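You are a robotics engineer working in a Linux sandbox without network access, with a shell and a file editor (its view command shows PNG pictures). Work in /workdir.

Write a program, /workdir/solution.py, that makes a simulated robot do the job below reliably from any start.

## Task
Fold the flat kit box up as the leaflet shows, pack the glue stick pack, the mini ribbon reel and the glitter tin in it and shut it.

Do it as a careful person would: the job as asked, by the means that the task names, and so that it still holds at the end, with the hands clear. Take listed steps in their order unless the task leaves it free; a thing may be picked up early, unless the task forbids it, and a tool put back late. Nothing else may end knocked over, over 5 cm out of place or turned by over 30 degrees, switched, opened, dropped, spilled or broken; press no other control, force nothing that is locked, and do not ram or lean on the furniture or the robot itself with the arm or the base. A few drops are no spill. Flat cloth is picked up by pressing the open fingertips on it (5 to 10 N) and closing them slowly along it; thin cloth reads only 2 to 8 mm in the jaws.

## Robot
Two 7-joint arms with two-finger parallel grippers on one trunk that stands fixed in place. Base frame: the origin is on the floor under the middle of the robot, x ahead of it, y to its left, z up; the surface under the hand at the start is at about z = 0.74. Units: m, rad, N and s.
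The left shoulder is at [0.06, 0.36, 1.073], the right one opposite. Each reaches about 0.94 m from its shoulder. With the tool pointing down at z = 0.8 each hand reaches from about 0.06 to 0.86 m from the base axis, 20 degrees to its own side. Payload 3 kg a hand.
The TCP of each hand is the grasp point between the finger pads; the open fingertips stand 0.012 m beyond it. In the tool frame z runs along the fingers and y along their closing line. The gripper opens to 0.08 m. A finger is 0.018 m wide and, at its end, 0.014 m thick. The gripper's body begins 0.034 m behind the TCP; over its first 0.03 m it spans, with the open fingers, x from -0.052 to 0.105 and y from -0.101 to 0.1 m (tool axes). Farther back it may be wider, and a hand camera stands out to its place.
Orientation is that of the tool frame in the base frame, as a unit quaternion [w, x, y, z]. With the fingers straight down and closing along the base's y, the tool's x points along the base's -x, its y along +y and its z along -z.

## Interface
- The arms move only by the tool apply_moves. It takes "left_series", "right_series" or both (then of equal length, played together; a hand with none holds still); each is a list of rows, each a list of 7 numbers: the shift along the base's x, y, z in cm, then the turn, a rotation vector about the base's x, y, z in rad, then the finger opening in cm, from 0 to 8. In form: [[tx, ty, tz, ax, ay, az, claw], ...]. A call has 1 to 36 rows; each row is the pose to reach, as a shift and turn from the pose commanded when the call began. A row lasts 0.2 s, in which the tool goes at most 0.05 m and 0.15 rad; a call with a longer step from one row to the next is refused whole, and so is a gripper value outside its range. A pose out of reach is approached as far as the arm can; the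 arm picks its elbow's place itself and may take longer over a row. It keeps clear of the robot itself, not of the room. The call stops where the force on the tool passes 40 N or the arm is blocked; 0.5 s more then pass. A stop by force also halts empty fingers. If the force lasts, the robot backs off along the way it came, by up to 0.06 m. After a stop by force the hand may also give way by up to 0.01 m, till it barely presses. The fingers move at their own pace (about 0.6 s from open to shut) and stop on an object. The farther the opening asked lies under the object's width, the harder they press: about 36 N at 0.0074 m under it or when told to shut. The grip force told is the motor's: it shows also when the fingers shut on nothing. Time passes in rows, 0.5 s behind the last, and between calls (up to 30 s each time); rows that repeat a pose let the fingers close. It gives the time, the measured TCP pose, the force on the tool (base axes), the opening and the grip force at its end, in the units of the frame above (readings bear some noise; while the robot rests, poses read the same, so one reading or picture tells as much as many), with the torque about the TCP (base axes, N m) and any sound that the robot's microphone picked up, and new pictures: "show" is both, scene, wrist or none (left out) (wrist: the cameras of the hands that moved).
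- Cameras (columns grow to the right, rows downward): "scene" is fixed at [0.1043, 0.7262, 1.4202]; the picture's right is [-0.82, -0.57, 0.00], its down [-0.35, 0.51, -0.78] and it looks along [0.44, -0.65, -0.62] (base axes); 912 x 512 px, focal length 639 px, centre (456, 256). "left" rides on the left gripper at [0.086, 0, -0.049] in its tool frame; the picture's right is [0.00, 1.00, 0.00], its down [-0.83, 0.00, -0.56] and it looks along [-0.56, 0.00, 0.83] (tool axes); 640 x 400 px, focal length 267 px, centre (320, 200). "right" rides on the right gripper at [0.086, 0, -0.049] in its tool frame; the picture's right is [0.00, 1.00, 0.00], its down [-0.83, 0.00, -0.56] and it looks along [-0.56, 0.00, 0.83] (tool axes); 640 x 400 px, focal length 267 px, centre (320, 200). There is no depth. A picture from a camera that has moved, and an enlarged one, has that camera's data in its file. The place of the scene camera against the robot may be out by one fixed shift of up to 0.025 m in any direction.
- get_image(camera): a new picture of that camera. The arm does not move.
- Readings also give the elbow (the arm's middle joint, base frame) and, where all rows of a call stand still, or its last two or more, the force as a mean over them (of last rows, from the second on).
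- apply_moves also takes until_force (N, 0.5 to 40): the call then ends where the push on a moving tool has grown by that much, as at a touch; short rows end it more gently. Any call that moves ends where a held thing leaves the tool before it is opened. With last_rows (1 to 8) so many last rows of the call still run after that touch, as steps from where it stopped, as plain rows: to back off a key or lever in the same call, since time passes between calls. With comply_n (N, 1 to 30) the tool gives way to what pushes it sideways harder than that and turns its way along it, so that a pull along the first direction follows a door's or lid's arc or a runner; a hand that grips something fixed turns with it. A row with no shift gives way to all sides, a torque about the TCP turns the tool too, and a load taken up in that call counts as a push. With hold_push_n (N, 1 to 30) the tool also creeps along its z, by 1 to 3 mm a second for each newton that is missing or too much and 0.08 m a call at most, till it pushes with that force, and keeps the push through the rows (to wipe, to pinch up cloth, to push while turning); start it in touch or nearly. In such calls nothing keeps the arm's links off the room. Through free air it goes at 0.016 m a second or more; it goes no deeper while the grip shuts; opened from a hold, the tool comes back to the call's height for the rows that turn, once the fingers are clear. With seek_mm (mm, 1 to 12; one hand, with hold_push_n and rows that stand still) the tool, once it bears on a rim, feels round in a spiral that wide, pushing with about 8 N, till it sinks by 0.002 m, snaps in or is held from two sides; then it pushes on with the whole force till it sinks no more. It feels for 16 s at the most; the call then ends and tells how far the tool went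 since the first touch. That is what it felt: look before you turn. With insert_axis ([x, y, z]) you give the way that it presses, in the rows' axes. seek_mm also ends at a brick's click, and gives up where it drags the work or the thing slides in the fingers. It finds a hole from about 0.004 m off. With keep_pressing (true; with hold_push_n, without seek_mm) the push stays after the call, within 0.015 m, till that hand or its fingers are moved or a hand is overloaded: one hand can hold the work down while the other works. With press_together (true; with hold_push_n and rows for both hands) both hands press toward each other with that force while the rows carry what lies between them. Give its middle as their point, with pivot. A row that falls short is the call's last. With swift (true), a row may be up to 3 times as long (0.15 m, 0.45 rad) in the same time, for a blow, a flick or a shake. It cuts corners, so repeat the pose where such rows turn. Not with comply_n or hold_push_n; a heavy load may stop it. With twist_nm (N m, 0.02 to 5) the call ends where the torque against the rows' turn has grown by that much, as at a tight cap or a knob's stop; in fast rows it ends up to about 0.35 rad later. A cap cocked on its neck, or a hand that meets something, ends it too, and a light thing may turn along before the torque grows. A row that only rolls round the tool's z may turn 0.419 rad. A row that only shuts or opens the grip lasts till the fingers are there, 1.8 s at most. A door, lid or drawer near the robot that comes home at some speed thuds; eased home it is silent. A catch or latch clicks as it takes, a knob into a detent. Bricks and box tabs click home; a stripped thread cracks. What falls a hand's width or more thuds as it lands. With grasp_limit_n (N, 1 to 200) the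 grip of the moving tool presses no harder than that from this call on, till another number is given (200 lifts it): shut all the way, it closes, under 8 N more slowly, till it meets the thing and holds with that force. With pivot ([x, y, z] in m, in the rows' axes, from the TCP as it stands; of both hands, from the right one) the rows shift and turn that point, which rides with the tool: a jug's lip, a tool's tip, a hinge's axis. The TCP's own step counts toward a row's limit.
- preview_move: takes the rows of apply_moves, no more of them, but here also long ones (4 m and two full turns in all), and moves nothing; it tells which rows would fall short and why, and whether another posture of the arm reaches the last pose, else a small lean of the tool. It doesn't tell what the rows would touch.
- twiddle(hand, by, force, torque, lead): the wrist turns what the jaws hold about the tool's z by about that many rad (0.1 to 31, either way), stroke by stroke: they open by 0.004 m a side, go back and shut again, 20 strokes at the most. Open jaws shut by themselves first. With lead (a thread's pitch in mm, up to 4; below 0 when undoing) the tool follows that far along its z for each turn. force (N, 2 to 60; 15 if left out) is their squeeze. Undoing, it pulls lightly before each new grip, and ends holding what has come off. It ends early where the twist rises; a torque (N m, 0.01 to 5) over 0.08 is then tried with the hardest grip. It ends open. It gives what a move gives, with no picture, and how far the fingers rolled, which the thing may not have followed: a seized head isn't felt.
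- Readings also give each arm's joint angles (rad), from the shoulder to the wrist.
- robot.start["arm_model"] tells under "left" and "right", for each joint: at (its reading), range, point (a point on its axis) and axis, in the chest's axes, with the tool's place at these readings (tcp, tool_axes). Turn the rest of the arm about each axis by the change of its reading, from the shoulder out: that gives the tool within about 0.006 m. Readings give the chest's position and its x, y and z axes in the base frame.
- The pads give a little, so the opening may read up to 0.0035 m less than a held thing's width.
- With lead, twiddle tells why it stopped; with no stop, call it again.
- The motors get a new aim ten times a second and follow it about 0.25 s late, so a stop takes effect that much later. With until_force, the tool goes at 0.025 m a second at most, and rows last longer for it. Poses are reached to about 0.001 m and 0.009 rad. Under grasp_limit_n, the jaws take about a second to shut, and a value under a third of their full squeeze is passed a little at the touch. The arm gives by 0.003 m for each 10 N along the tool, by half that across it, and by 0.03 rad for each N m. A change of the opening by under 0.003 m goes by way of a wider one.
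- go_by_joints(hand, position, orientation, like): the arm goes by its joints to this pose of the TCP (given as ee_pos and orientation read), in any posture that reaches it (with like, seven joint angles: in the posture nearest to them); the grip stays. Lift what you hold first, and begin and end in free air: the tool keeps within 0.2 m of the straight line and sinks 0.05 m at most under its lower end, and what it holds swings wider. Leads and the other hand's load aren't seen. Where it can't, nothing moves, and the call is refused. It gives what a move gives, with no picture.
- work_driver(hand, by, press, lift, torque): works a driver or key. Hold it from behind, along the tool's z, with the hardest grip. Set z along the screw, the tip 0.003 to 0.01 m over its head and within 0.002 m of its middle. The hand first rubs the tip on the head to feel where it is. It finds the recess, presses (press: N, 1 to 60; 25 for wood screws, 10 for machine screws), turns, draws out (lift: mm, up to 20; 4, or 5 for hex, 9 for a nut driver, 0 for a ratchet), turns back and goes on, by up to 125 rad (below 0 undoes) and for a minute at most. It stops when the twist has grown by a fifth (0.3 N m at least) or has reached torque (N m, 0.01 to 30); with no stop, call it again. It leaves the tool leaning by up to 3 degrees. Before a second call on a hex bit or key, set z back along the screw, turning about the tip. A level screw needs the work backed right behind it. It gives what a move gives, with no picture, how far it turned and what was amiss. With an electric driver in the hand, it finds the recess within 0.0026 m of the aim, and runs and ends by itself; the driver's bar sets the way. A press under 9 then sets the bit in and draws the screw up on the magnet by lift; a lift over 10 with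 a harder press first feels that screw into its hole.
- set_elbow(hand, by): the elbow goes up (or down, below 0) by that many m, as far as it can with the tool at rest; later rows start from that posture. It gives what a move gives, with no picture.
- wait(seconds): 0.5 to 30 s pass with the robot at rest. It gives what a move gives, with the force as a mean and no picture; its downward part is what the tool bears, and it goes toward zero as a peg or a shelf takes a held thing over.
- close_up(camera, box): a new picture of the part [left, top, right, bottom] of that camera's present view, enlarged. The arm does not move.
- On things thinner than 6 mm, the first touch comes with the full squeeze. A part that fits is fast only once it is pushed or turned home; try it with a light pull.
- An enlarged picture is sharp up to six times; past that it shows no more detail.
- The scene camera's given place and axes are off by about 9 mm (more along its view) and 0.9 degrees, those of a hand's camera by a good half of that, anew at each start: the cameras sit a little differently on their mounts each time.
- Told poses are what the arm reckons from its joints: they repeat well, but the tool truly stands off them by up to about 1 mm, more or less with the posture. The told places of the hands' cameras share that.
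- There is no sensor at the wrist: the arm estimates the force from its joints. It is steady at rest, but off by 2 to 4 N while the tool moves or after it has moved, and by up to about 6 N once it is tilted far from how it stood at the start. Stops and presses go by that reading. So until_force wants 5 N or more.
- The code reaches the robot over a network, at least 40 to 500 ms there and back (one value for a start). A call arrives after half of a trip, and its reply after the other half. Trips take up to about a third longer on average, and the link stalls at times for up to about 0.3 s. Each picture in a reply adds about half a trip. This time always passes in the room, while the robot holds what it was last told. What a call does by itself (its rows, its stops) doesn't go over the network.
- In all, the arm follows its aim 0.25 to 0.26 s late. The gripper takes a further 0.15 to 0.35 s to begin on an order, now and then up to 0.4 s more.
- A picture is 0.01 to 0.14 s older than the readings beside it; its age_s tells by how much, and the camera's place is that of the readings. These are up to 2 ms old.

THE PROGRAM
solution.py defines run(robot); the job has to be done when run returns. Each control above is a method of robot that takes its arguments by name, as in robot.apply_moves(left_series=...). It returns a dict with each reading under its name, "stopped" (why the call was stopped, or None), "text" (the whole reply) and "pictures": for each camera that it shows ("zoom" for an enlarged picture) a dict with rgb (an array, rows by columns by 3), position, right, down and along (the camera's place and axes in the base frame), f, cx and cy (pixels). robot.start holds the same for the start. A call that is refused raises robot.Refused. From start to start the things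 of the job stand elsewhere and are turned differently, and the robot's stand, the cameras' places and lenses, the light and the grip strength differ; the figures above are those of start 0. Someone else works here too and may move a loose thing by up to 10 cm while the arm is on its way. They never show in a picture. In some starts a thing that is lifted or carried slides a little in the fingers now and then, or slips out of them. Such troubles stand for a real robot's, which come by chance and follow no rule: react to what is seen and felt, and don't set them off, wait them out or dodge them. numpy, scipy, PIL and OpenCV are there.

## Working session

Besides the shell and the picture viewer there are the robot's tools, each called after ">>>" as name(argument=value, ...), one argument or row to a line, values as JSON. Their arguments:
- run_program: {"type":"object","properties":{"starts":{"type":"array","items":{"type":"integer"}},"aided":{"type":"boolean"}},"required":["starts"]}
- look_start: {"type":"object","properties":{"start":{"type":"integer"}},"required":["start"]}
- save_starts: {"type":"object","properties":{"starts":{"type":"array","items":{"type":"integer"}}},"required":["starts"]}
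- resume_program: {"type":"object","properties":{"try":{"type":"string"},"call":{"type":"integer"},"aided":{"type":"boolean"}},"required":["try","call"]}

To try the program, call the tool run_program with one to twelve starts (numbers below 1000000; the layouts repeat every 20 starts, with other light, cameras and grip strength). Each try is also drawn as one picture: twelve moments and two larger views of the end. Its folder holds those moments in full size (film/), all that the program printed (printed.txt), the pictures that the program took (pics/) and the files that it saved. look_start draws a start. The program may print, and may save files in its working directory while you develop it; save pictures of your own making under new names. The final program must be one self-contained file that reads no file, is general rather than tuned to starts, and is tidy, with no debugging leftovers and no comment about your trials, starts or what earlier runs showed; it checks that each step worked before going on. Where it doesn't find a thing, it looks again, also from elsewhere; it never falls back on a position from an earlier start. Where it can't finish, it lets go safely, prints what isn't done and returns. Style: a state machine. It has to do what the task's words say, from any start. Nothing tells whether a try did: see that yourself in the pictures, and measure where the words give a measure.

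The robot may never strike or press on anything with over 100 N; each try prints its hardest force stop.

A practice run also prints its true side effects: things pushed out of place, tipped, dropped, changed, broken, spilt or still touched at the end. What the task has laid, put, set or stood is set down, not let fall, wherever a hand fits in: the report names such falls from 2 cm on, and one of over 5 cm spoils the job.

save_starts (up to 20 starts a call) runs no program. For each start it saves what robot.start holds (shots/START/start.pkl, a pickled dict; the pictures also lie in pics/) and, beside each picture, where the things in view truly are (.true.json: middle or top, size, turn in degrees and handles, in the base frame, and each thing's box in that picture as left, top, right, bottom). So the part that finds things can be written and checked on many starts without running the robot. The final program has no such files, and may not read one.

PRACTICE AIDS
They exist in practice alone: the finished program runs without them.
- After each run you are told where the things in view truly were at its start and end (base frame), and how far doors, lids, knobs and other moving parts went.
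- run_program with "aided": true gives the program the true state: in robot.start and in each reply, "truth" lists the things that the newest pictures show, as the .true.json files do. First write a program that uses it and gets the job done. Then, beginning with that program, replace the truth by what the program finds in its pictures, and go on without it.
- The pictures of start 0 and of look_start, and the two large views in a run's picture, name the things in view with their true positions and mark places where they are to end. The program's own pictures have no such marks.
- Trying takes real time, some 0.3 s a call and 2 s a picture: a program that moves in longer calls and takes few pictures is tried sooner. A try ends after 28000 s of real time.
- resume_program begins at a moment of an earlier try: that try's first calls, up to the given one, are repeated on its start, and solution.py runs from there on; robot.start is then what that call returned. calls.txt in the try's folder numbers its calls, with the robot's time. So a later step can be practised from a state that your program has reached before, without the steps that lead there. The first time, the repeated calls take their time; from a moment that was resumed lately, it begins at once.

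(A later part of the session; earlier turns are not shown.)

```bash
cd /workdir && ls prog dev && wc -l prog/*.py && cat prog/mk && cat prog/a_core.py
```

```text
dev:
L
edges.py
kin.py
last
layout.py
lg
lib0.py
lib1.py
lib2.py
mk
ortho.py
ov.py
p1.py
p10.py
p11.py
p12.py
p13.py
p14.py
p15.py
p16.py
p17.py
p18.py
p19.py
p2.py
p20.py
p21.py
p22.py
p23.py
p24.py
p25.py
p26.py
p27.py
p3.py
p4.py
p5.py
p6.py
p7.py
p8.py
p9.py
pv
t1.py
t2.py

prog:
a_core.py
b_vision.py
c_job.py
d_dev.py
dry.py
edges.txt
mk
old_square_up.txt
x1.py
  353 prog/a_core.py
   23 prog/b_vision.py
  549 prog/c_job.py
   94 prog/d_dev.py
   53 prog/dry.py
   16 prog/x1.py
 1088 total
#!/usr/bin/env python3
"""prog/mk [final] | [FIRST-pickle|-] [LAST]"""
import sys,subprocess
d='/workdir/prog/'; s=''.join(open(d+f).read() for f in('a_core.py','b_vision.py','c_job.py'))
a=sys.argv[1:]
if a[:1]!=['final']:
    res=open(a[0],'rb').read() if a and a[0]!='-' else None
    s+='\n'+open(d+'edges.txt').read()+f'RESUME={res!r}\nFIRST="survey"\nLAST={a[1] if len(a)>1 else None!r}\n'+open(d+'d_dev.py').read()
    import os
    if os.environ.get('X'): s+=open(d+os.environ['X']).read()
    if res: s+='\nCALL[0]=%s\n'%a[0].split('_')[-1][:-4]
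open('/workdir/solution.py','w').write(s); compile(s,'solution.py','exec')
"""Folds the flat kit box, packs the three things from the tray in it and shuts it.

Lengths are in mm and angles in degrees. The manoeuvres are written in the box's frame: its origin
lies on the table under the middle of the box's floor, y points to the lid and x to the far side.

Folded card springs back by about two fifths, so the sides, the ears and the lid's wings are bent
far past square. The lid's flap is not: its spring against the front wall keeps the lid shut.
"""
import re
from typing import NamedTuple

import cv2
import numpy as np
from scipy.optimize import least_squares
from scipy.spatial.transform import Rotation

X, Y, Z = np.eye(3)
TABLE_HEIGHT = 740.0
FINGER_REACH = 12.0   # from the TCP to the fingertips
FINGER_EDGE = 8.5     # from a fingertip's middle to its edge on the camera's side
CAMERA_MOUNT = np.array([86.0, 0.0, -49.0])


class Failed(Exception):
    """A step did not have its effect."""


# ---------------------------------------------------------------- geometry

def cos(degrees):
    return np.cos(np.radians(degrees))


def sin(degrees):
    return np.sin(np.radians(degrees))


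def unit(vector):
    return np.asarray(vector, float) / np.linalg.norm(vector)


def wrap(degrees, period=360):
    return (degrees + period / 2) % period - period / 2


def heading(degrees):
    return cos(degrees) * X + sin(degrees) * Y


def rotation(axis, degrees):
    return Rotation.from_rotvec(unit(axis) * np.radians(degrees)).as_matrix()


def rotation_vector(matrix):
    return Rotation.from_matrix(matrix).as_rotvec()


class Pose(NamedTuple):
    """The TCP's place, the tool's axes and the jaws' opening; None leaves one as it is."""
    p: np.ndarray = None
    R: np.ndarray = None
    w: float = None

    def shifted(self, by):
        return self._replace(p=self.p + by)

    def turned(self, pivot, axis, degrees):
        R = rotation(axis, degrees)
        return Pose(pivot + R @ (self.p - pivot), R @ self.R, self.w)

    def opened(self, w):
        return self._replace(w=max(w, 0.0))

    @property
    def tip(self):
        return self.p + FINGER_REACH * self.R[:, 2]


STAY = Pose()


class Frame:
    """A frame that lies flat on the table."""

    def __init__(self, x, y, yaw, z=TABLE_HEIGHT):
        self.origin, self.yaw, self.R = np.array([x, y, z], float), yaw, rotation(Z, yaw)

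    def placed(self, x, y, yaw):
        return Frame(x, y, yaw, self.origin[2])

    def to_base(self, points):
        return np.asarray(points) @ self.R.T + self.origin

    def to_local(self, points):
        return (np.asarray(points) - self.origin) @ self.R

    def pose_to_base(self, pose):
        return Pose(None if pose.p is None else self.to_base(pose.p),
                    None if pose.R is None else self.R @ pose.R, pose.w)

    def pose_to_local(self, pose):
        return Pose(self.to_local(pose.p), self.R.T @ pose.R, pose.w)


def tool(camera, lean=0, toward=X, tilt=0):
    """Fingers down with the camera on the given side; the wrist leans that way, then tilts."""
    upright = np.column_stack([camera, np.cross(camera, Z), -Z])
    return rotation(np.cross(Z, toward), tilt) @ rotation(np.cross(Z, camera), lean) @ upright


def tip(point, R, w, edge=0.0, finger=None, back=0.0):
    """The pose that puts the fingertips at a point.

    By default that is the spot midway between them. `finger` picks the inner face of the finger
    on that side, `back` goes from there into the finger and `edge` toward the camera.
    """
    side = 0 if finger is None else np.sign(R[:, 1] @ finger)
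    return Pose(np.asarray(point, float) - R @ [edge, side * (w / 2 + back), FINGER_REACH], R, w)


def camera_at(point, camera, lean):
    """The pose that puts the hand's camera at a point, with the fingers wide out of its way."""
    R = tool(camera, lean)
    return Pose(np.asarray(point, float) - R @ CAMERA_MOUNT, R, 80)


def on_panel(hinge, outward, angle, r, out=1.5):
    """A point r from the hinge of a panel raised by the angle; at out=1.5 on its outer face."""
    return (hinge + r * (cos(angle) * outward + sin(angle) * Z)
            + out * (sin(angle) * outward - cos(angle) * Z))


# ---------------------------------------------------------------- the robot

class Kinematics:
    """Finds an elbow-up posture of one arm, well inside its joints' ranges."""

    def __init__(self, start, hand):
        model = start["arm_model"][hand]
        axes, chest = np.array(start["chest axes"]).T, np.array(start["chest position"])
        self.zero, self.range = np.array(model["at"]), np.array(model["range"])
        self.points = 1000 * (np.array(model["point"]) @ axes.T + chest)
        self.axes = np.array([unit(axes @ axis) for axis in model["axis"]])
        self.tcp = 1000 * (axes @ model["tcp"] + chest)
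        self.tool_axes = axes @ np.array(model["tool_axes"]).T
        self.side = 1 if hand == "left" else -1

    def forward(self, joints):
        """The TCP, the tool's axes and how far the elbow is swung out from straight up (rad)."""
        R, shift, points = np.eye(3), np.zeros(3), []
        turns = Rotation.from_rotvec(self.axes * (joints - self.zero)[:, None]).as_matrix()
        for turn, point in zip(turns, self.points):
            points.append(R @ point + shift)
            shift, R = shift + R @ (point - turn @ point), R @ turn
        reach, elbow = unit(points[4] - points[0]), points[3] - points[0]
        up = unit(Z - reach * reach[2])
        swing = np.arctan2(self.side * elbow @ np.cross(up, reach), elbow @ up)
        return R @ self.tcp + shift, R @ self.tool_axes, swing

    def posture(self, pose):
        reach = pose.p - self.points[0]
        bearing = np.arctan2(reach[1], reach[0])
        roll = self.side * (np.arctan2(-pose.R[0, 1], pose.R[1, 1]) - bearing)
        middle = self.range[6].mean()
        low, high = self.range[:, 0] + 0.15, self.range[:, 1] - 0.15
        seed = np.clip([-self.side * bearing, 0.4, 0, 2.1, 0, 0.7, middle + wrap(roll - middle, 2 * np.pi)],
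                       low + 0.01, high - 0.01)

        def misfit(joints):
            p, R, swing = self.forward(joints)
            return np.r_[(p - pose.p) / 10, 20 * rotation_vector(R @ pose.R.T),
                         0.5 * (swing - 0.17), 0.03 * (joints - seed)]

        return least_squares(misfit, seed, bounds=(low, high), max_nfev=60).x


class Rig:
    """Both arms, the newest readings and the frame in which poses are given."""

    def __init__(self, robot):
        self.robot, self.reply, self.frame = robot, robot.start, Frame(0, 0, 0)
        self.left, self.right = Arm(self, "left"), Arm(self, "right")
        self.clicks = 0

    def call(self, control, **arguments):
        try:
            self.reply = {**self.reply, **getattr(self.robot, control)(**arguments)}
        except self.robot.Refused as refusal:
            raise Failed(f"the robot refused a move ({refusal})")
        self.clicks += sum(line.count("click") for line in re.findall(r"heard:.*", self.reply["text"]))

    def rows(self, paths, step):
        """Cuts paths of equally many poses into rows short enough for the robot."""
        rows = {arm: [arm.target] for arm in paths}
        for poses in zip(*paths.values()):
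            legs, count = [], 1
            for arm, pose in zip(paths, poses):
                a = rows[arm][-1]
                b = Pose(*(old if new is None else new
                           for old, new in zip(a, self.frame.pose_to_base(pose))))
                turn = rotation_vector(b.R @ a.R.T)
                length = max(np.linalg.norm(b.p - a.p) / step, np.linalg.norm(turn) / 0.12)
                count = max(count, int(np.ceil(length - 1e-6)))
                legs.append((arm, a, b, turn))
            for arm, a, b, turn in legs:
                rows[arm] += [Pose(a.p + k * (b.p - a.p), Rotation.from_rotvec(k * turn).as_matrix() @ a.R,
                                   a.w + k * (b.w - a.w)) for k in np.arange(1, count + 1) / count]
        return {arm: series[1:] for arm, series in rows.items()}

    def follow(self, paths, step=40, carrying=False, **options):
        """Moves one or both arms along their paths; tells whether a touch asked for ended that."""
        rows = self.rows(paths, step)
        total, done, jolts = min(map(len, rows.values())), 0, 0
        for _ in range(total + 10):
            if done == total:
                return False
            part = {arm: series[done:done + 36] for arm, series in rows.items()}
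            self.call("apply_moves", **{arm.name + "_series": arm.series(part[arm]) for arm in part}, **options)
            stopped, text = self.reply["stopped"] or "", self.reply["text"]
            short = max(map(float, re.findall(r"short by ([\d.]+) m", text)), default=0) > 0.003
            for arm in part:
                arm.target, arm.bearing = part[arm][-1], 0
                arm.sunk |= "hold_push_n" in options
                if stopped or "out of reach" in text or "hold_push_n" in options:
                    arm.settle()
            row = int((re.findall(r"in row (\d+)", stopped) or [1])[0])
            if "passed its limit" in stopped:
                jolts += 1
                self.renew_presses()
            if "left the tool" in stopped and not carrying:
                done += row - 1   # card that slides off a pad counts as a lost load, though it is meant to
            elif stopped and "until_force" in options:
                return True
            elif "passed its limit" in stopped and "hold_push_n" in options and jolts < 3:
                done += row - 1   # the first touch of hard things gives a short jolt
            elif stopped or short:
                raise Failed(f"a move was cut short ({stopped.split(';')[0] or 'out of reach'})")
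            else:
                done = min(total, done + 36)
        raise Failed("a move was interrupted again and again")

    def renew_presses(self):
        """A stop by force ends the other hand's press too."""
        for arm in (self.left, self.right):
            if arm.bearing:
                arm.settle()
                arm.press(arm.bearing)


class Arm:
    """One arm with its gripper and its camera."""

    def __init__(self, rig, name):
        self.rig, self.name = rig, name
        self.kinematics = Kinematics(rig.robot.start, name)
        self.target = self.measured   # the commanded pose, in the base frame
        self.sunk = False             # whether a push has taken that pose off the measured one
        self.bearing = 0              # the force with which it keeps pressing down
        self.job = None               # what the hand keeps holding between steps
        self.mount = np.zeros(6)      # how far the camera sits off its told place

    def reading(self, key):
        return np.array(self.rig.reply[f"{self.name}_{key}"], float)

    @property
    def measured(self):
        R = Rotation.from_quat(np.roll(self.reading("orientation"), -1)).as_matrix()
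        return Pose(1000 * self.reading("ee_pos"), R, self.width)

    @property
    def aim(self):
        return self.rig.frame.pose_to_local(self.target)

    @property
    def width(self):
        return 1000 * float(self.reading("gripper_width"))

    @property
    def force(self):
        return self.reading("contact_force") @ self.rig.frame.R

    def settle(self):
        """Takes the measured pose for the commanded one, as the robot does after a stop."""
        self.target = self.measured._replace(w=self.target.w)

    def series(self, rows):
        return [[*map(float, (row.p - self.target.p) / 10), *map(float, rotation_vector(row.R @ self.target.R.T)),
                 float(np.clip(row.w / 10, 0, 8))] for row in rows]

    def follow(self, *poses, step=40, **options):
        return self.rig.follow({self: poses}, step, **options)

    def fly(self, pose):
        """Goes through free air to a pose, into a posture that suits what follows."""
        goal = self.rig.frame.pose_to_base(pose)
        self.rig.call("go_by_joints", hand=self.name, position=(goal.p / 1000).tolist(),
                      orientation=np.roll(Rotation.from_matrix(goal.R).as_quat(), 1).tolist(),
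                      like=self.kinematics.posture(goal).tolist())
        self.job, self.sunk, self.bearing = None, False, 0
        if self.rig.reply["stopped"]:
            self.settle()
            raise Failed(f"the {self.name} arm was stopped on its way ({self.rig.reply['stopped']})")
        self.target = goal._replace(w=self.target.w)
        if abs(pose.w - self.target.w) > 0.5:
            self.follow(Pose(w=pose.w))

    def rise(self, height):
        """Goes up into free air, where the commanded pose can be read anew after a push."""
        self.follow(self.aim.shifted(height * Z), STAY)
        if self.sunk:
            self.settle()
        self.job, self.sunk = None, False

    def touch(self, direction, reach):
        """Creeps on until the hand meets something, and tells whether it did."""
        return self.follow(self.aim.shifted(reach * direction), step=2, until_force=6)

    def graze(self):
        """Comes down till the fingertips just touch the table; the first touch bounces a little."""
        if self.touch(-Z, 10):
            self.follow(self.aim.shifted(-4 * Z), step=0.4, until_force=5)

    def push(self, direction, newtons, shifts, **options):
        """Leans gently on what the hand touches, then goes through the shifts while pushing that way."""
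        axis = (self.rig.frame.R @ direction).tolist()
        self.follow(STAY, STAY, STAY, hold_push_n=5, insert_axis=axis)
        self.follow(*[self.aim.shifted(shift) for shift in shifts], hold_push_n=newtons, insert_axis=axis, **options)

    def press(self, newtons):
        """Bears down, and goes on doing so until this hand is moved."""
        self.push(-Z, newtons, np.zeros((5, 3)), keep_pressing=True)
        self.bearing = newtons

    def ease(self, height):
        """Ends a press, but keeps the grip."""
        job = self.job
        self.rise(height)
        self.job = job

    def land(self, pose):
        """Comes down on something that is expected at the pose."""
        self.fly(pose.shifted(max(60, 110 - pose.tip[2]) * Z))
        self.follow(pose.shifted(7 * Z))
        if not self.touch(-Z, 14):
            raise Failed("there was nothing under the fingers")

    def press_on(self, pose, newtons):
        self.land(pose)
        self.press(newtons)

    def look(self):
        self.rig.call("get_image", camera=self.name)
        return View(self.rig.reply["pictures"][self.name], self)
```

```bash
cd /workdir && cat prog/b_vision.py prog/c_job.py
```

```text
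# ---------------------------------------------------------------- the box's model

WORK_Y = 290
PANELS = dict.fromkeys(("near side", "far side", "near back ear", "far back ear", "near front ear", "far front ear",
 "front wall", "wall top", "inner wall", "back wall", "lid", "flap", "near wing", "far wing"))


class Thing(NamedTuple):
    width: float
    spot: tuple
    camera: tuple


THINGS = {"mini ribbon reel": Thing(52, (38, -24), (-1, -1, 0)),
          "glitter tin": Thing(46, (40, 31), (-1, -1, 0)),
          "glue stick pack": Thing(34, (-30, 5), (0, -1, 0))}


class View:
    def __init__(self, picture, arm):
        self.picture, self.arm = picture, arm


# ---------------------------------------------------------------- the job

NEAR, FAR = -1, 1
FRONT, BACK = -1, 1
FRONT_HINGE = np.array([0, -81.5, 1.5])
BACK_HINGE = np.array([0, 81.5, 1.5])
WALL, LID, WING, FLAP = 45.0, 152.5, 38.0, 37.0

LID_VIEW = camera_at((0, 230, 250), Y, -12)
FRONT_VIEW = camera_at((0, -240, 200), -Y, 8)
TOP_VIEW = camera_at((0, -60, 270), -Y, -15)
LEFT_ASIDE = camera_at((0, 420, 330), Y, 0)
RIGHT_ASIDE = camera_at((-20, -300, 260), -Y, 0)


def side_hinge(side, y):
    return np.array([86.5 * side, y, 1.5])


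def on_lid(back, lid, r, out=1.5):
    return on_panel(on_panel(BACK_HINGE, Y, back, WALL, 0), Y, back + lid, r, out)


def astride(edge_of, outward, angle, slant, R, depth=16, gap=0, w=None, edge=0):
    """Fingers on both sides of a panel's free edge, slanting to it; at 90 degrees they pinch it."""
    tilt = slant - angle
    w = w or (3 + depth * cos(slant)) / sin(slant)
    point = on_panel(edge_of, outward, 90 - tilt, -depth, gap)
    return tip(point, rotation(np.cross(Z, outward), tilt) @ R, w, edge, outward).opened(w - 3)


class Job:
    """The state machine: each state does one step, checks it and names the next state."""

    def __init__(self, robot):
        self.rig = Rig(robot)
        self.left, self.right = self.rig.left, self.rig.right
        self.angles = dict.fromkeys(PANELS, 0.0)
        self.table_edge = self.work_x = None
        self.grip = None
        self.unpacked = list(THINGS)

    def run(self):
        state, failures = "survey", {}
        while state != "done":
            try:
                state = getattr(self, state)()
            except Failed as failure:
                print(f"{state}: {failure}")
                failures[state] = failures.get(state, 0) + 1
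                self.let_go()
                if failures[state] >= 1:
                    return

    def let_go(self):
        for arm in (self.left, self.right):
            arm.settle()
            arm.job = None

    # ---- ways to hold the box

    def hold_floor(self, arm, x, y, lean, w):
        if arm.job != "floor":
            arm.press_on(tip((x, y, 3), tool(np.sign(y) * Y, lean), w, FINGER_EDGE), 20)
            arm.job = "floor"

    def pinch_near_side(self):
        if self.right.job == "side":
            return
        R, point = tool(-Y, 20), on_panel(side_hinge(NEAR, -30), -X, 90, 28, 0)
        outside = tip(point, R, 80, FINGER_EDGE, -X)
        if self.right.job != "at side":
            self.right.fly(outside.shifted([-22, 0, 90]))
            self.right.follow(outside.shifted(-22 * X))
        self.right.follow(outside, tip(point, R, 20, FINGER_EDGE, -X), tip(point, R, 0, FINGER_EDGE),
                          STAY, STAY, step=10)
        if not 1 < self.right.width < 5:
            raise Failed("the near side is not between the fingers")
        self.right.job, self.grip = "side", self.right.target

    def pinch_front_wall(self):
        if self.right.job == "front wall":
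            return
        pose = tip((0, -78, 20), tool(-X), 30)
        self.right.fly(pose.shifted(100 * Z))
        self.right.follow(pose, Pose(w=0), STAY, STAY)
        if not 7 < self.right.width < 12:
            raise Failed("the doubled front wall is not between the fingers")
        self.right.job, self.grip = "front wall", self.right.target

    def unpinch(self):
        self.right.follow(Pose(w=32), STAY)
        self.right.rise(100)

    @property
    def held(self):
        """The pose in which the right hand has pinched the box."""
        return self.rig.frame.pose_to_local(self.grip)

    def slide_to(self, x, y):
        """Draws the pinched box over the table to stand square at that place."""
        held = self.held
        self.rig.frame = self.rig.frame.placed(x, y, 0)
        self.left.fly(LEFT_ASIDE)
        self.right.follow(held, STAY, step=15)
        self.grip = self.right.target

    # ---- getting ready

    def survey(self):
        self.rig.frame = self.rig.frame.placed(0, 0, 0)
        self.right.fly(camera_at((360, -300, 450), -X, -15))
        self.left.fly(camera_at((360, 200, 470), -X, -18))
        self.find_blank()
        self.work_x = max(445, self.table_edge + 110)
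        return "calibrate"

    def calibrate(self):
        views = []
        for arm, poses, aside in (
                (self.left, (camera_at((-60, 70, 340), -X, -22), camera_at((0, 170, 330), Y, -15)), LEFT_ASIDE),
                (self.right, (camera_at((-150, -90, 280), -X, -5), camera_at((-20, -170, 280), -Y, -3)), RIGHT_ASIDE)):
            for pose in poses:
                arm.fly(pose)
                views.append(arm.look())
            arm.fly(aside)
        self.fit_cameras(views)
        return "near_side"

    # ---- the sides

    def pry_side(self, arm, side, y, w, newtons):
        """Rubs a fingertip up the edge of a flat side until the crease gives."""
        outward = side * X

        def at(r, z):
            return tip(side_hinge(side, y) + r * outward + (z - 1.5) * Z, tool(-X), w, 9 * side)

        arm.fly(at(52, 110))
        for _ in range(4):
            arm.follow(at(52, 6))
            arm.graze()
            log('  graze', arm.aim.tip[2])
            arm.touch(-outward, 24)
            arm.push(-outward, newtons,
                     [WALL * ((cos(a) - 1) * outward + sin(a) * Z) for a in (*[0] * 6, *np.arange(3, 41, 3.5))])
            log('  pry', arm.force, arm.aim.tip)
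            carried = arm.force @ outward > 6
            arm.follow(arm.aim.shifted((0 if carried else 5) * Z), at(57, 30), STAY)
            arm.settle()
            if carried:
                arm.rise(80)
                return
        raise Failed("the side's edge did not come up")

    def lift_side(self, arm, side, y, camera):
        """Gets a finger under the pried side and stands it up."""
        R = tool(camera, 20, side * X, 2.7)

        def at(r, z):
            return tip((side * (86.5 + r), y, z), R, 80, FINGER_EDGE, side * X)

        arm.fly(at(53, 110))
        arm.follow(at(53, 4))
        arm.follow(at(41, 4), *[at(WALL * cos(a) + 1.5 * sin(a) - np.interp(a, (15, 30, 50, 70), (7, 6, 4, 2)),
                                   max(4, WALL * sin(a) - 5))
                                for a in (15, 20, 30, 40, 50, 60, 70, 80, 88, 95)], step=8)

    def overfold_side(self, arm, side, y, camera):
        R = tool(camera, 20, side * X, 2.7)

        def at(angle, r):
            return tip(on_panel(side_hinge(side, y), side * X, angle, r), R, 80, FINGER_EDGE, side * X)

        arm.follow(*[at(a, np.interp(a, (95, 120), (38, 33))) for a in (*range(100, 151, 10), 159)], STAY, step=4)
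        arm.follow(*[at(a, 33) for a in (135, 120, 105, 90, 75)], step=8)

    def near_side(self):
        self.hold_floor(self.left, 42, 20, 30, 60)
        self.pry_side(self.right, NEAR, -35, 40, 15)
        self.locate(self.right, FRONT_VIEW)
        self.lift_side(self.right, NEAR, -30, -Y)
        self.overfold_side(self.right, NEAR, -30, -Y)
        self.right.job = "at side"
        self.pinch_near_side()
        self.angles["near side"] = 90
        self.left.rise(100)
        return "far_side"

    def brace(self):
        """One finger bears on the floor, and the other backs the foot of the near side."""
        if self.right.job == "brace":
            return

        def at(w, z):
            return tip((-44, -64, z), tool(-Y), w, 0, X)

        if self.right.job == "side":
            self.right.follow(self.held.opened(30), at(66, 30), at(66, 8), step=15)
            self.right.touch(-Z, 10)
        else:
            self.right.land(at(66, 3))
        self.right.follow(STAY, STAY, STAY, hold_push_n=5, insert_axis=[0, 0, -1])
        self.right.follow(STAY, *[at(w, 3) for w in (62, 58, 54, 50, 46, 44)], STAY, hold_push_n=12, insert_axis=[0, 0, -1])
        self.right.press(20)
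        self.right.job = "brace"

    def square_up(self, x, y, pinch):
        """Draws the box to that place, unless it stands there already."""
        frame = self.rig.frame
        if np.hypot(frame.origin[0] - x, frame.origin[1] - y) > 10 or abs(frame.yaw) > 2.5:
            pinch()
            self.slide_to(x, y)

    def far_side(self):
        self.locate(self.left, LID_VIEW)
        self.square_up(self.work_x, WORK_Y, self.pinch_near_side)
        self.brace()
        self.locate(self.left, LID_VIEW)
        self.pry_side(self.left, FAR, 25, 80, 18)
        self.locate(self.left, LID_VIEW)
        self.lift_side(self.left, FAR, 50, Y)
        self.overfold_side(self.left, FAR, 50, Y)
        self.left.rise(100)
        self.angles["far side"] = 75
        self.locate(self.left, LID_VIEW)
        self.right.follow(Pose(w=66))
        self.right.rise(80)
        self.angles["near side"] = 75
        return "back_ears"

    # ---- the ears

    def fold_ear(self, arm, side, end):
        """One finger sweeps the ear round and presses it flat, while the other backs the side."""
        hinge = np.array([side * 91.5, end * 74.5, 20])

        def at(angle, backing=110):
            R = tool(end * Y, np.interp(angle, (-22, 40), (32, 20)) if side == NEAR else 20)
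            point = hinge + [-side * (35 * sin(angle) - 12 * cos(angle)), end * (35 * cos(angle) + 12 * sin(angle)), 0]
            return tip(point, R, max(4, backing - side * point[0] - 7), 0, -side * X, 7)

        arm.fly(at(-26).shifted([-15 * side, 30 * end, 75]))
        arm.follow(at(-26).shifted(36 * Z), at(-26))
        arm.follow(*[at(a) for a in (-12, 0, 20, 40, 60, 80, 95)], at(105, 98), at(112, 90), at(125, 90),
                   at(140, 90), step=7)
        arm.follow(tip((side * 81, end * 43.5, 20), tool(end * Y, 20), 14), STAY, STAY, step=4)
        arm.follow(at(140, 90), at(125, 90), at(112, 90), at(95, 92), STAY, at(95, 92).shifted(70 * Z), step=10)

    def back_ears(self):
        self.locate(self.left, LID_VIEW)
        self.square_up(self.work_x, WORK_Y, self.pinch_near_side)
        if self.right.job == "side":
            self.unpinch()
        self.hold_floor(self.right, 0, -28, 4, 80)
        self.locate(self.left, LID_VIEW)
        self.fold_ear(self.left, FAR, BACK)
        self.angles["far back ear"] = 89
        self.locate(self.left, LID_VIEW)
        self.fold_ear(self.left, NEAR, BACK)
        self.angles["near back ear"] = 89
        self.locate(self.left, LID_VIEW)
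        self.right.rise(80)
        return "front_ears"

    def front_ears(self):
        self.right.fly(RIGHT_ASIDE)
        self.locate(self.left, LID_VIEW)
        self.hold_floor(self.left, 0, 28, 4, 80)
        self.fold_ear(self.right, FAR, FRONT)
        self.angles["far front ear"] = 89
        self.locate(self.right, FRONT_VIEW)
        self.fold_ear(self.right, NEAR, FRONT)
        self.angles["near front ear"] = 89
        return "front_wall"

    # ---- the doubled front wall

    def front_wall(self):
        """Rubs the long front panel off the table and stands it up against the ears."""
        arm = self.right
        self.locate(arm, FRONT_VIEW)
        self.hold_floor(self.left, 0, 28, 4, 80)

        def at(r, z, lean=0):
            return tip((0, -81.5 - r, z), tool(-Y, lean), 30, -9)

        arm.fly(at(104.5, 110))
        arm.follow(at(104.5, 6))
        arm.graze()
        arm.touch(Y, 24)
        arm.push(Y, 14, [(0, z * z / 130, z) for z in (*[0] * 5, 1, 2, 3, 4, 5, 7, 9, 11, 13, 15)])
        arm.follow(at(88, 21), at(83, 27), at(77, 32), at(72, 36), step=3)
        arm.follow(at(99.5, 35), at(104.5, 5))
        arm.settle()
        arm.follow(at(100.5, 3), at(89, 7), at(80, 18, 4), at(71, 27, 10),
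                   *[at(75 * cos(a), 75 * sin(a), min(22, a / 2)) for a in range(30, 111, 10)], step=6)
        arm.follow(at(-10, 85, 22), at(30, 90, 22), at(50, 130, 20))
        self.angles.update({"front wall": 45, "wall top": 5, "inner wall": 22})
        self.left.rise(100)
        return "inner_wall"

    def hold_back_ears(self):
        """Bears down on both back ears, which draws the sides upright."""
        def at(z, w):
            return tip((0, 78.5, z), tool(Y, 22), w, 2)

        self.left.fly(at(130, 80))
        self.left.follow(at(56, 80))
        if not self.left.touch(-Z, 14):
            raise Failed("the back ears are not under the fingers")
        z = self.left.aim.tip[2]
        self.left.follow(*[pose for k in np.linspace(0, 1, 5)
                           for pose in (at(z - 2 + k * (38.5 - z), 80 - 22 * k), STAY)])
        self.left.press(14)

    def inner_wall(self):
        """Rolls the front wall over the ears and pinches its inner half down."""
        arm = self.right
        arm.fly(RIGHT_ASIDE)
        self.locate(self.left, LID_VIEW)
        self.hold_back_ears()

        def behind(r, z):
            return tip((0, -81.5 - r, z), tool(-X, 0, -Y, 20), 50, 0, Y, 12)

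        def around(angle, r, tilt, w=None, lean=0):
            y, z = -75 + r * cos(angle) + 1.5 * sin(angle), 49 - r * sin(angle) + 1.5 * cos(angle)
            w = w or (y + 83.3) / cos(tilt)
            return tip((0, -83.3 + w * cos(tilt), z), tool(-X, lean, -Y, tilt), w, 0, Y)

        arm.fly(behind(70, 130))
        arm.follow(behind(72, 56))
        arm.follow(*[behind(78 * cos(a), 78 * sin(a)) for a in range(50, 111, 10)], behind(-44, 66),
                   around(-5, 39, 20), around(20, 37, 20), around(40, 35, 15), around(55, 33.5, 10),
                   around(68, 32.5, 5), around(79, 31.5, 2), around(90, 31, 0, 7), STAY, STAY, step=4)
        if not 7 < arm.width < 12:
            raise Failed("the inner wall did not come down")
        arm.follow(around(90, 31, 0, 10), STAY, around(90, 31, 0, 10, -18), step=4)
        arm.follow(around(90, 36, 0, 10, -18), step=2)
        for newtons in (14, 21, 28):
            arm.press(newtons)
            log('  palm', arm.aim.tip, arm.force)
        arm.rise(16)
        arm.follow(Pose(w=60), STAY)
        arm.rise(55)
        return "lock_tabs"

    def lock_tabs(self):
        arm, on_top = self.right, tip((0, -76, 51), tool(-X), 0)
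        arm.follow(on_top.shifted(25 * Z), STAY, STAY, on_top.shifted(6 * Z))
        arm.touch(-Z, 15)
        for newtons in (14, 22, 29):
            arm.press(newtons)
        log('  top', arm.aim.tip, arm.force)
        arm.rise(30)
        arm.follow(arm.aim.shifted([0, -130, 50]))
        self.left.rise(100)
        self.angles.update(dict.fromkeys(("near side", "far side", "front wall", "wall top", "inner wall"), 90))
        return "back_wall"

    # ---- the back wall and the lid's flap and wings

    def raise_lid(self, length):
        """Tips the box to get a finger under the flat lid's end, and stands the back wall up."""
        def at(back, lean, lid=0, beyond=0):
            slope = max(back + lid, 90 - lean)
            point = on_panel(on_lid(back, lid, length + beyond), Y, slope, -20, 0)
            return tip(point, tool(Y, lean), 30, -FINGER_EDGE)

        self.left.fly(tip((0, length + 170, 130), tool(Y, 30), 30, -FINGER_EDGE))
        self.right.follow(self.held.turned(-83 * Y, X, 7), STAY, step=10)
        self.left.follow(at(8, 35, beyond=40), at(8, 35, beyond=3), at(12, 35), step=20)
        self.right.follow(self.held, step=10)
        self.left.follow(at(15, 38), at(20, 42), at(25, 45), *[at(a, 45) for a in range(30, 91, 10)],
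                         at(90, 45, 10), at(90, 45, 20), STAY,
                         at(90, 45, 10), *[at(a, 45) for a in range(90, 49, -10)], at(45, 45, beyond=40), step=20)

    def back_wall(self):
        self.right.fly(RIGHT_ASIDE)
        self.locate(self.left, LID_VIEW)
        self.pinch_front_wall()
        self.slide_to(self.work_x, 705 - self.work_x)
        self.locate(self.left, LID_VIEW)
        self.raise_lid(LID + FLAP)
        self.angles.update({"back wall": 48, "lid": 4})
        return "flap"

    def flap(self):
        """Hooks the flap, pinches it and folds it square while taking the lid down to the table."""
        arm = self.left

        def at(back, angle, slant=90, **spread):
            edge = on_panel(on_lid(0, 0, LID, 0), Y, angle, FLAP)
            return astride(edge, Y, angle, slant, tool(-X), **spread).turned(BACK_HINGE, X, back)

        arm.fly(at(64, 0, 48, depth=8, gap=24, w=50))
        arm.follow(*[at(a, 0, 48, depth=8, gap=24, w=50) for a in (55, 45, 35, 25)],
                   at(25, 0, 48, gap=6, w=35), at(25, 0, 48), STAY, step=20)
        arm.follow(*[at(25, a, 48 + a) for a in range(7, 43, 7)], STAY, STAY, step=8)
        if not 1 < arm.width < 5:
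            raise Failed("the flap is not between the fingers")
        arm.follow(*[at(25 * (95 - a) / 53, a) for a in range(50, 96, 9)], STAY, step=12)
        arm.follow(at(0, 80), at(1, 70), at(1, 70, gap=15, w=45), STAY, step=10)
        arm.rise(90)
        self.angles.update({"back wall": 1, "lid": 1, "flap": 48})
        return "near_wing"

    def fold_wing(self, side, pivot):
        """Rolls the box to bring a wing off the table, folds it up in a pinch and presses it flat."""
        arm, outward = self.left, side * X
        self.locate(arm, LID_VIEW)
        self.pinch_front_wall()

        def rolled(pose, roll):
            return pose.turned(-pivot * outward, Y, -side * roll)

        def at(roll, angle, slant=90, **spread):
            edge = on_panel(np.array([82 * side, 230, 1.5]), outward, angle, WING)
            return rolled(astride(edge, outward, angle, slant, tool(Y, 10), edge=4, **spread), roll)

        def over(x, z, w=40, y=220, lean=0):
            return tip((side * (82 + x), y, z), tool(Y, lean), w, 0, outward)

        arm.fly(at(38, 0, 48, depth=-40, gap=6, w=60))
        self.right.follow(*[rolled(self.held, roll) for roll in np.linspace(0, 38, 5)], STAY)
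        arm.follow(at(38, 0, 48, gap=6, w=60), at(38, 0, 48, gap=2, w=35), at(38, 0, 48), STAY, step=20)
        arm.follow(*[at(38, a, 48 + a) for a in range(7, 43, 7)], STAY, STAY, step=8)
        if not 1 < arm.width < 5:
            raise Failed("the wing is not between the fingers")
        angles = (50, 60, 70, 80, 90, 100, 108)
        self.rig.follow({arm: [at(max(0, 80 - a), a) for a in angles],
                         self.right: [rolled(self.held, max(0, 80 - a)) for a in angles]}, step=12)
        arm.follow(at(0, 95), at(0, 80), over(14, 25, 45, 226, 10), over(32, 31, 60, 226, 10), over(32, 35, 60),
                   step=10)
        self.right.press(28)
        arm.follow(over(0, 35, 60), over(-10, 33), over(-18, 27), over(-24, 19), over(-28, 11), over(-30, 4), STAY,
                   step=4)
        arm.follow(over(-31, 15), over(-26, 26), over(-15, 36), over(0, 42), over(10, 45), over(10, 100), step=10)
        self.right.ease(16)
        self.right.follow(self.held, STAY)

    def near_wing(self):
        self.fold_wing(NEAR, 120)
        self.angles["near wing"] = 91
        return "far_wing"

    def far_wing(self):
        self.fold_wing(FAR, 88)
        self.angles["far wing"] = 91
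        return "open_lid"

    def open_lid(self):
        self.locate(self.left, LID_VIEW)
        self.pinch_front_wall()
        self.raise_lid(LID)
        self.angles.update({"back wall": 40, "lid": 6})
        self.left.fly(LEFT_ASIDE)
        self.unpinch()
        return "pack"

    # ---- packing

    def pack(self):
        arm, name = self.right, self.unpacked[0]
        thing = THINGS[name]
        self.locate(arm, TOP_VIEW)
        place, camera = self.find_thing(name)
        grasp = tip((*place, 8), tool(camera), thing.width + 18)
        arm.fly(grasp.shifted(90 * Z))
        arm.follow(grasp.shifted(22 * Z))
        arm.follow(grasp, step=5, until_force=8)
        arm.follow(Pose(w=thing.width - 7), STAY, STAY)
        if abs(arm.width - thing.width) > 5:
            raise Failed(f"the {name} is not between the fingers")
        R, w = tool(unit(thing.camera)), arm.aim.w
        x, y = thing.spot
        arm.follow(arm.aim.shifted(26 * Z), tip((x, -170, 34), R, w), tip((x, -150, 63), R, w),
                   tip((x, y, 63), R, w), tip((x, y, 18), R, w), step=20, carrying=True)
        arm.follow(tip((x, y, 4), R, w), step=2, until_force=6, carrying=True)
        arm.follow(arm.aim.shifted(Z).opened(thing.width + 7), STAY, STAY)
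        arm.rise(100)
        self.unpacked.remove(name)
        return "pack" if self.unpacked else "crease_lid"

    # ---- shutting

    def crease_lid(self):
        """Bends the lid's own crease, so that the lid comes to stand steeply over the box."""
        self.locate(self.right, TOP_VIEW)
        self.pinch_front_wall()
        self.unpinch()
        self.right.press_on(tip((0, -78, 48), tool(-Y, 49), 70, FINGER_EDGE), 12)

        def under_end(back, beyond=0):
            return tip(on_panel(on_lid(back, 0, LID + beyond), Y, max(back, 45), -20, 0), tool(Y, 45), 30, -FINGER_EDGE)

        def on_back(back, lid, clear=0):
            return tip(on_lid(back, lid, LID - 20, 1.5 + clear), tool(Y, 45), 30, -FINGER_EDGE)

        self.left.fly(under_end(28, 45))
        self.left.follow(under_end(28), under_end(35), under_end(45), *[on_back(a, 5) for a in range(50, 91, 10)],
                         *[on_back(90, a) for a in (15, 24, 32, 40, 48)], STAY, on_back(90, 40), on_back(75, 32),
                         on_back(60, 28), on_back(45, 24), on_back(30, 20, 10), step=20)
        return "shut"

    def shut(self):
        """The left fingers hold the back wall up and the lid down; the right ones tuck the flap in."""
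        def behind(back, lid, tilt, r=93, clear=0):
            return tip(on_lid(back, lid, r, 1.5 + clear), tool(-X, 0, Y, tilt), 80, 0, -Y, 13)

        def clamp(slope, clear=0):
            return tip((0, 83.5 + clear, 40), tool(-X, 0, Y, slope + 5), 80, 0, Y)

        def tucker(point):
            return tip(point, tool(-Y, 30), 70, -FINGER_EDGE)

        def on_flap(slope, angle, clear=0):
            return tucker(on_panel(on_lid(90, 90 - slope, LID, 0), Y, 180 - slope + angle, 23, 1.5 + clear))

        self.left.fly(behind(40, 22, 48, 100, 50))
        self.left.follow(behind(40, 22, 48), behind(55, 25, 50), behind(70, 30, 50), behind(85, 38, 50), step=20)
        self.left.follow(clamp(42, 1), step=15)
        self.right.follow(self.right.aim.shifted(9 * Z), self.right.aim.shifted([0, -70, 12]))
        self.right.settle()
        self.left.follow(clamp(35), clamp(27), STAY, step=15)
        self.right.follow(tucker((0, -150, 75)), tucker((0, -135, 135)), on_flap(27, 45, 12), step=20)
        tuck = ((25, 65), (23, 85), (20, 100), (17, 108), (17, 108), (14, 109))
        self.rig.follow({self.right: [on_flap(*stage) for stage in tuck],
                         self.left: [clamp(slope) for slope, _ in tuck]}, step=4)
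        self.left.follow(clamp(11), clamp(9), STAY, step=3)
        self.right.follow(tucker((0, -90, 66)), tucker((0, -140, 100)), step=10)
        self.left.follow(clamp(6), clamp(3), clamp(1), STAY, step=3)
        self.left.follow(clamp(2, 5), clamp(6, 8))
        self.left.rise(100)
        self.angles.update({"back wall": 87, "lid": 93, "flap": 86})
        return "inspect"

    def inspect(self):
        self.left.fly(LEFT_ASIDE)
        self.locate(self.right, TOP_VIEW)
        self.right.fly(RIGHT_ASIDE)
        return "done"


def run(robot):
    Job(robot).run()
```

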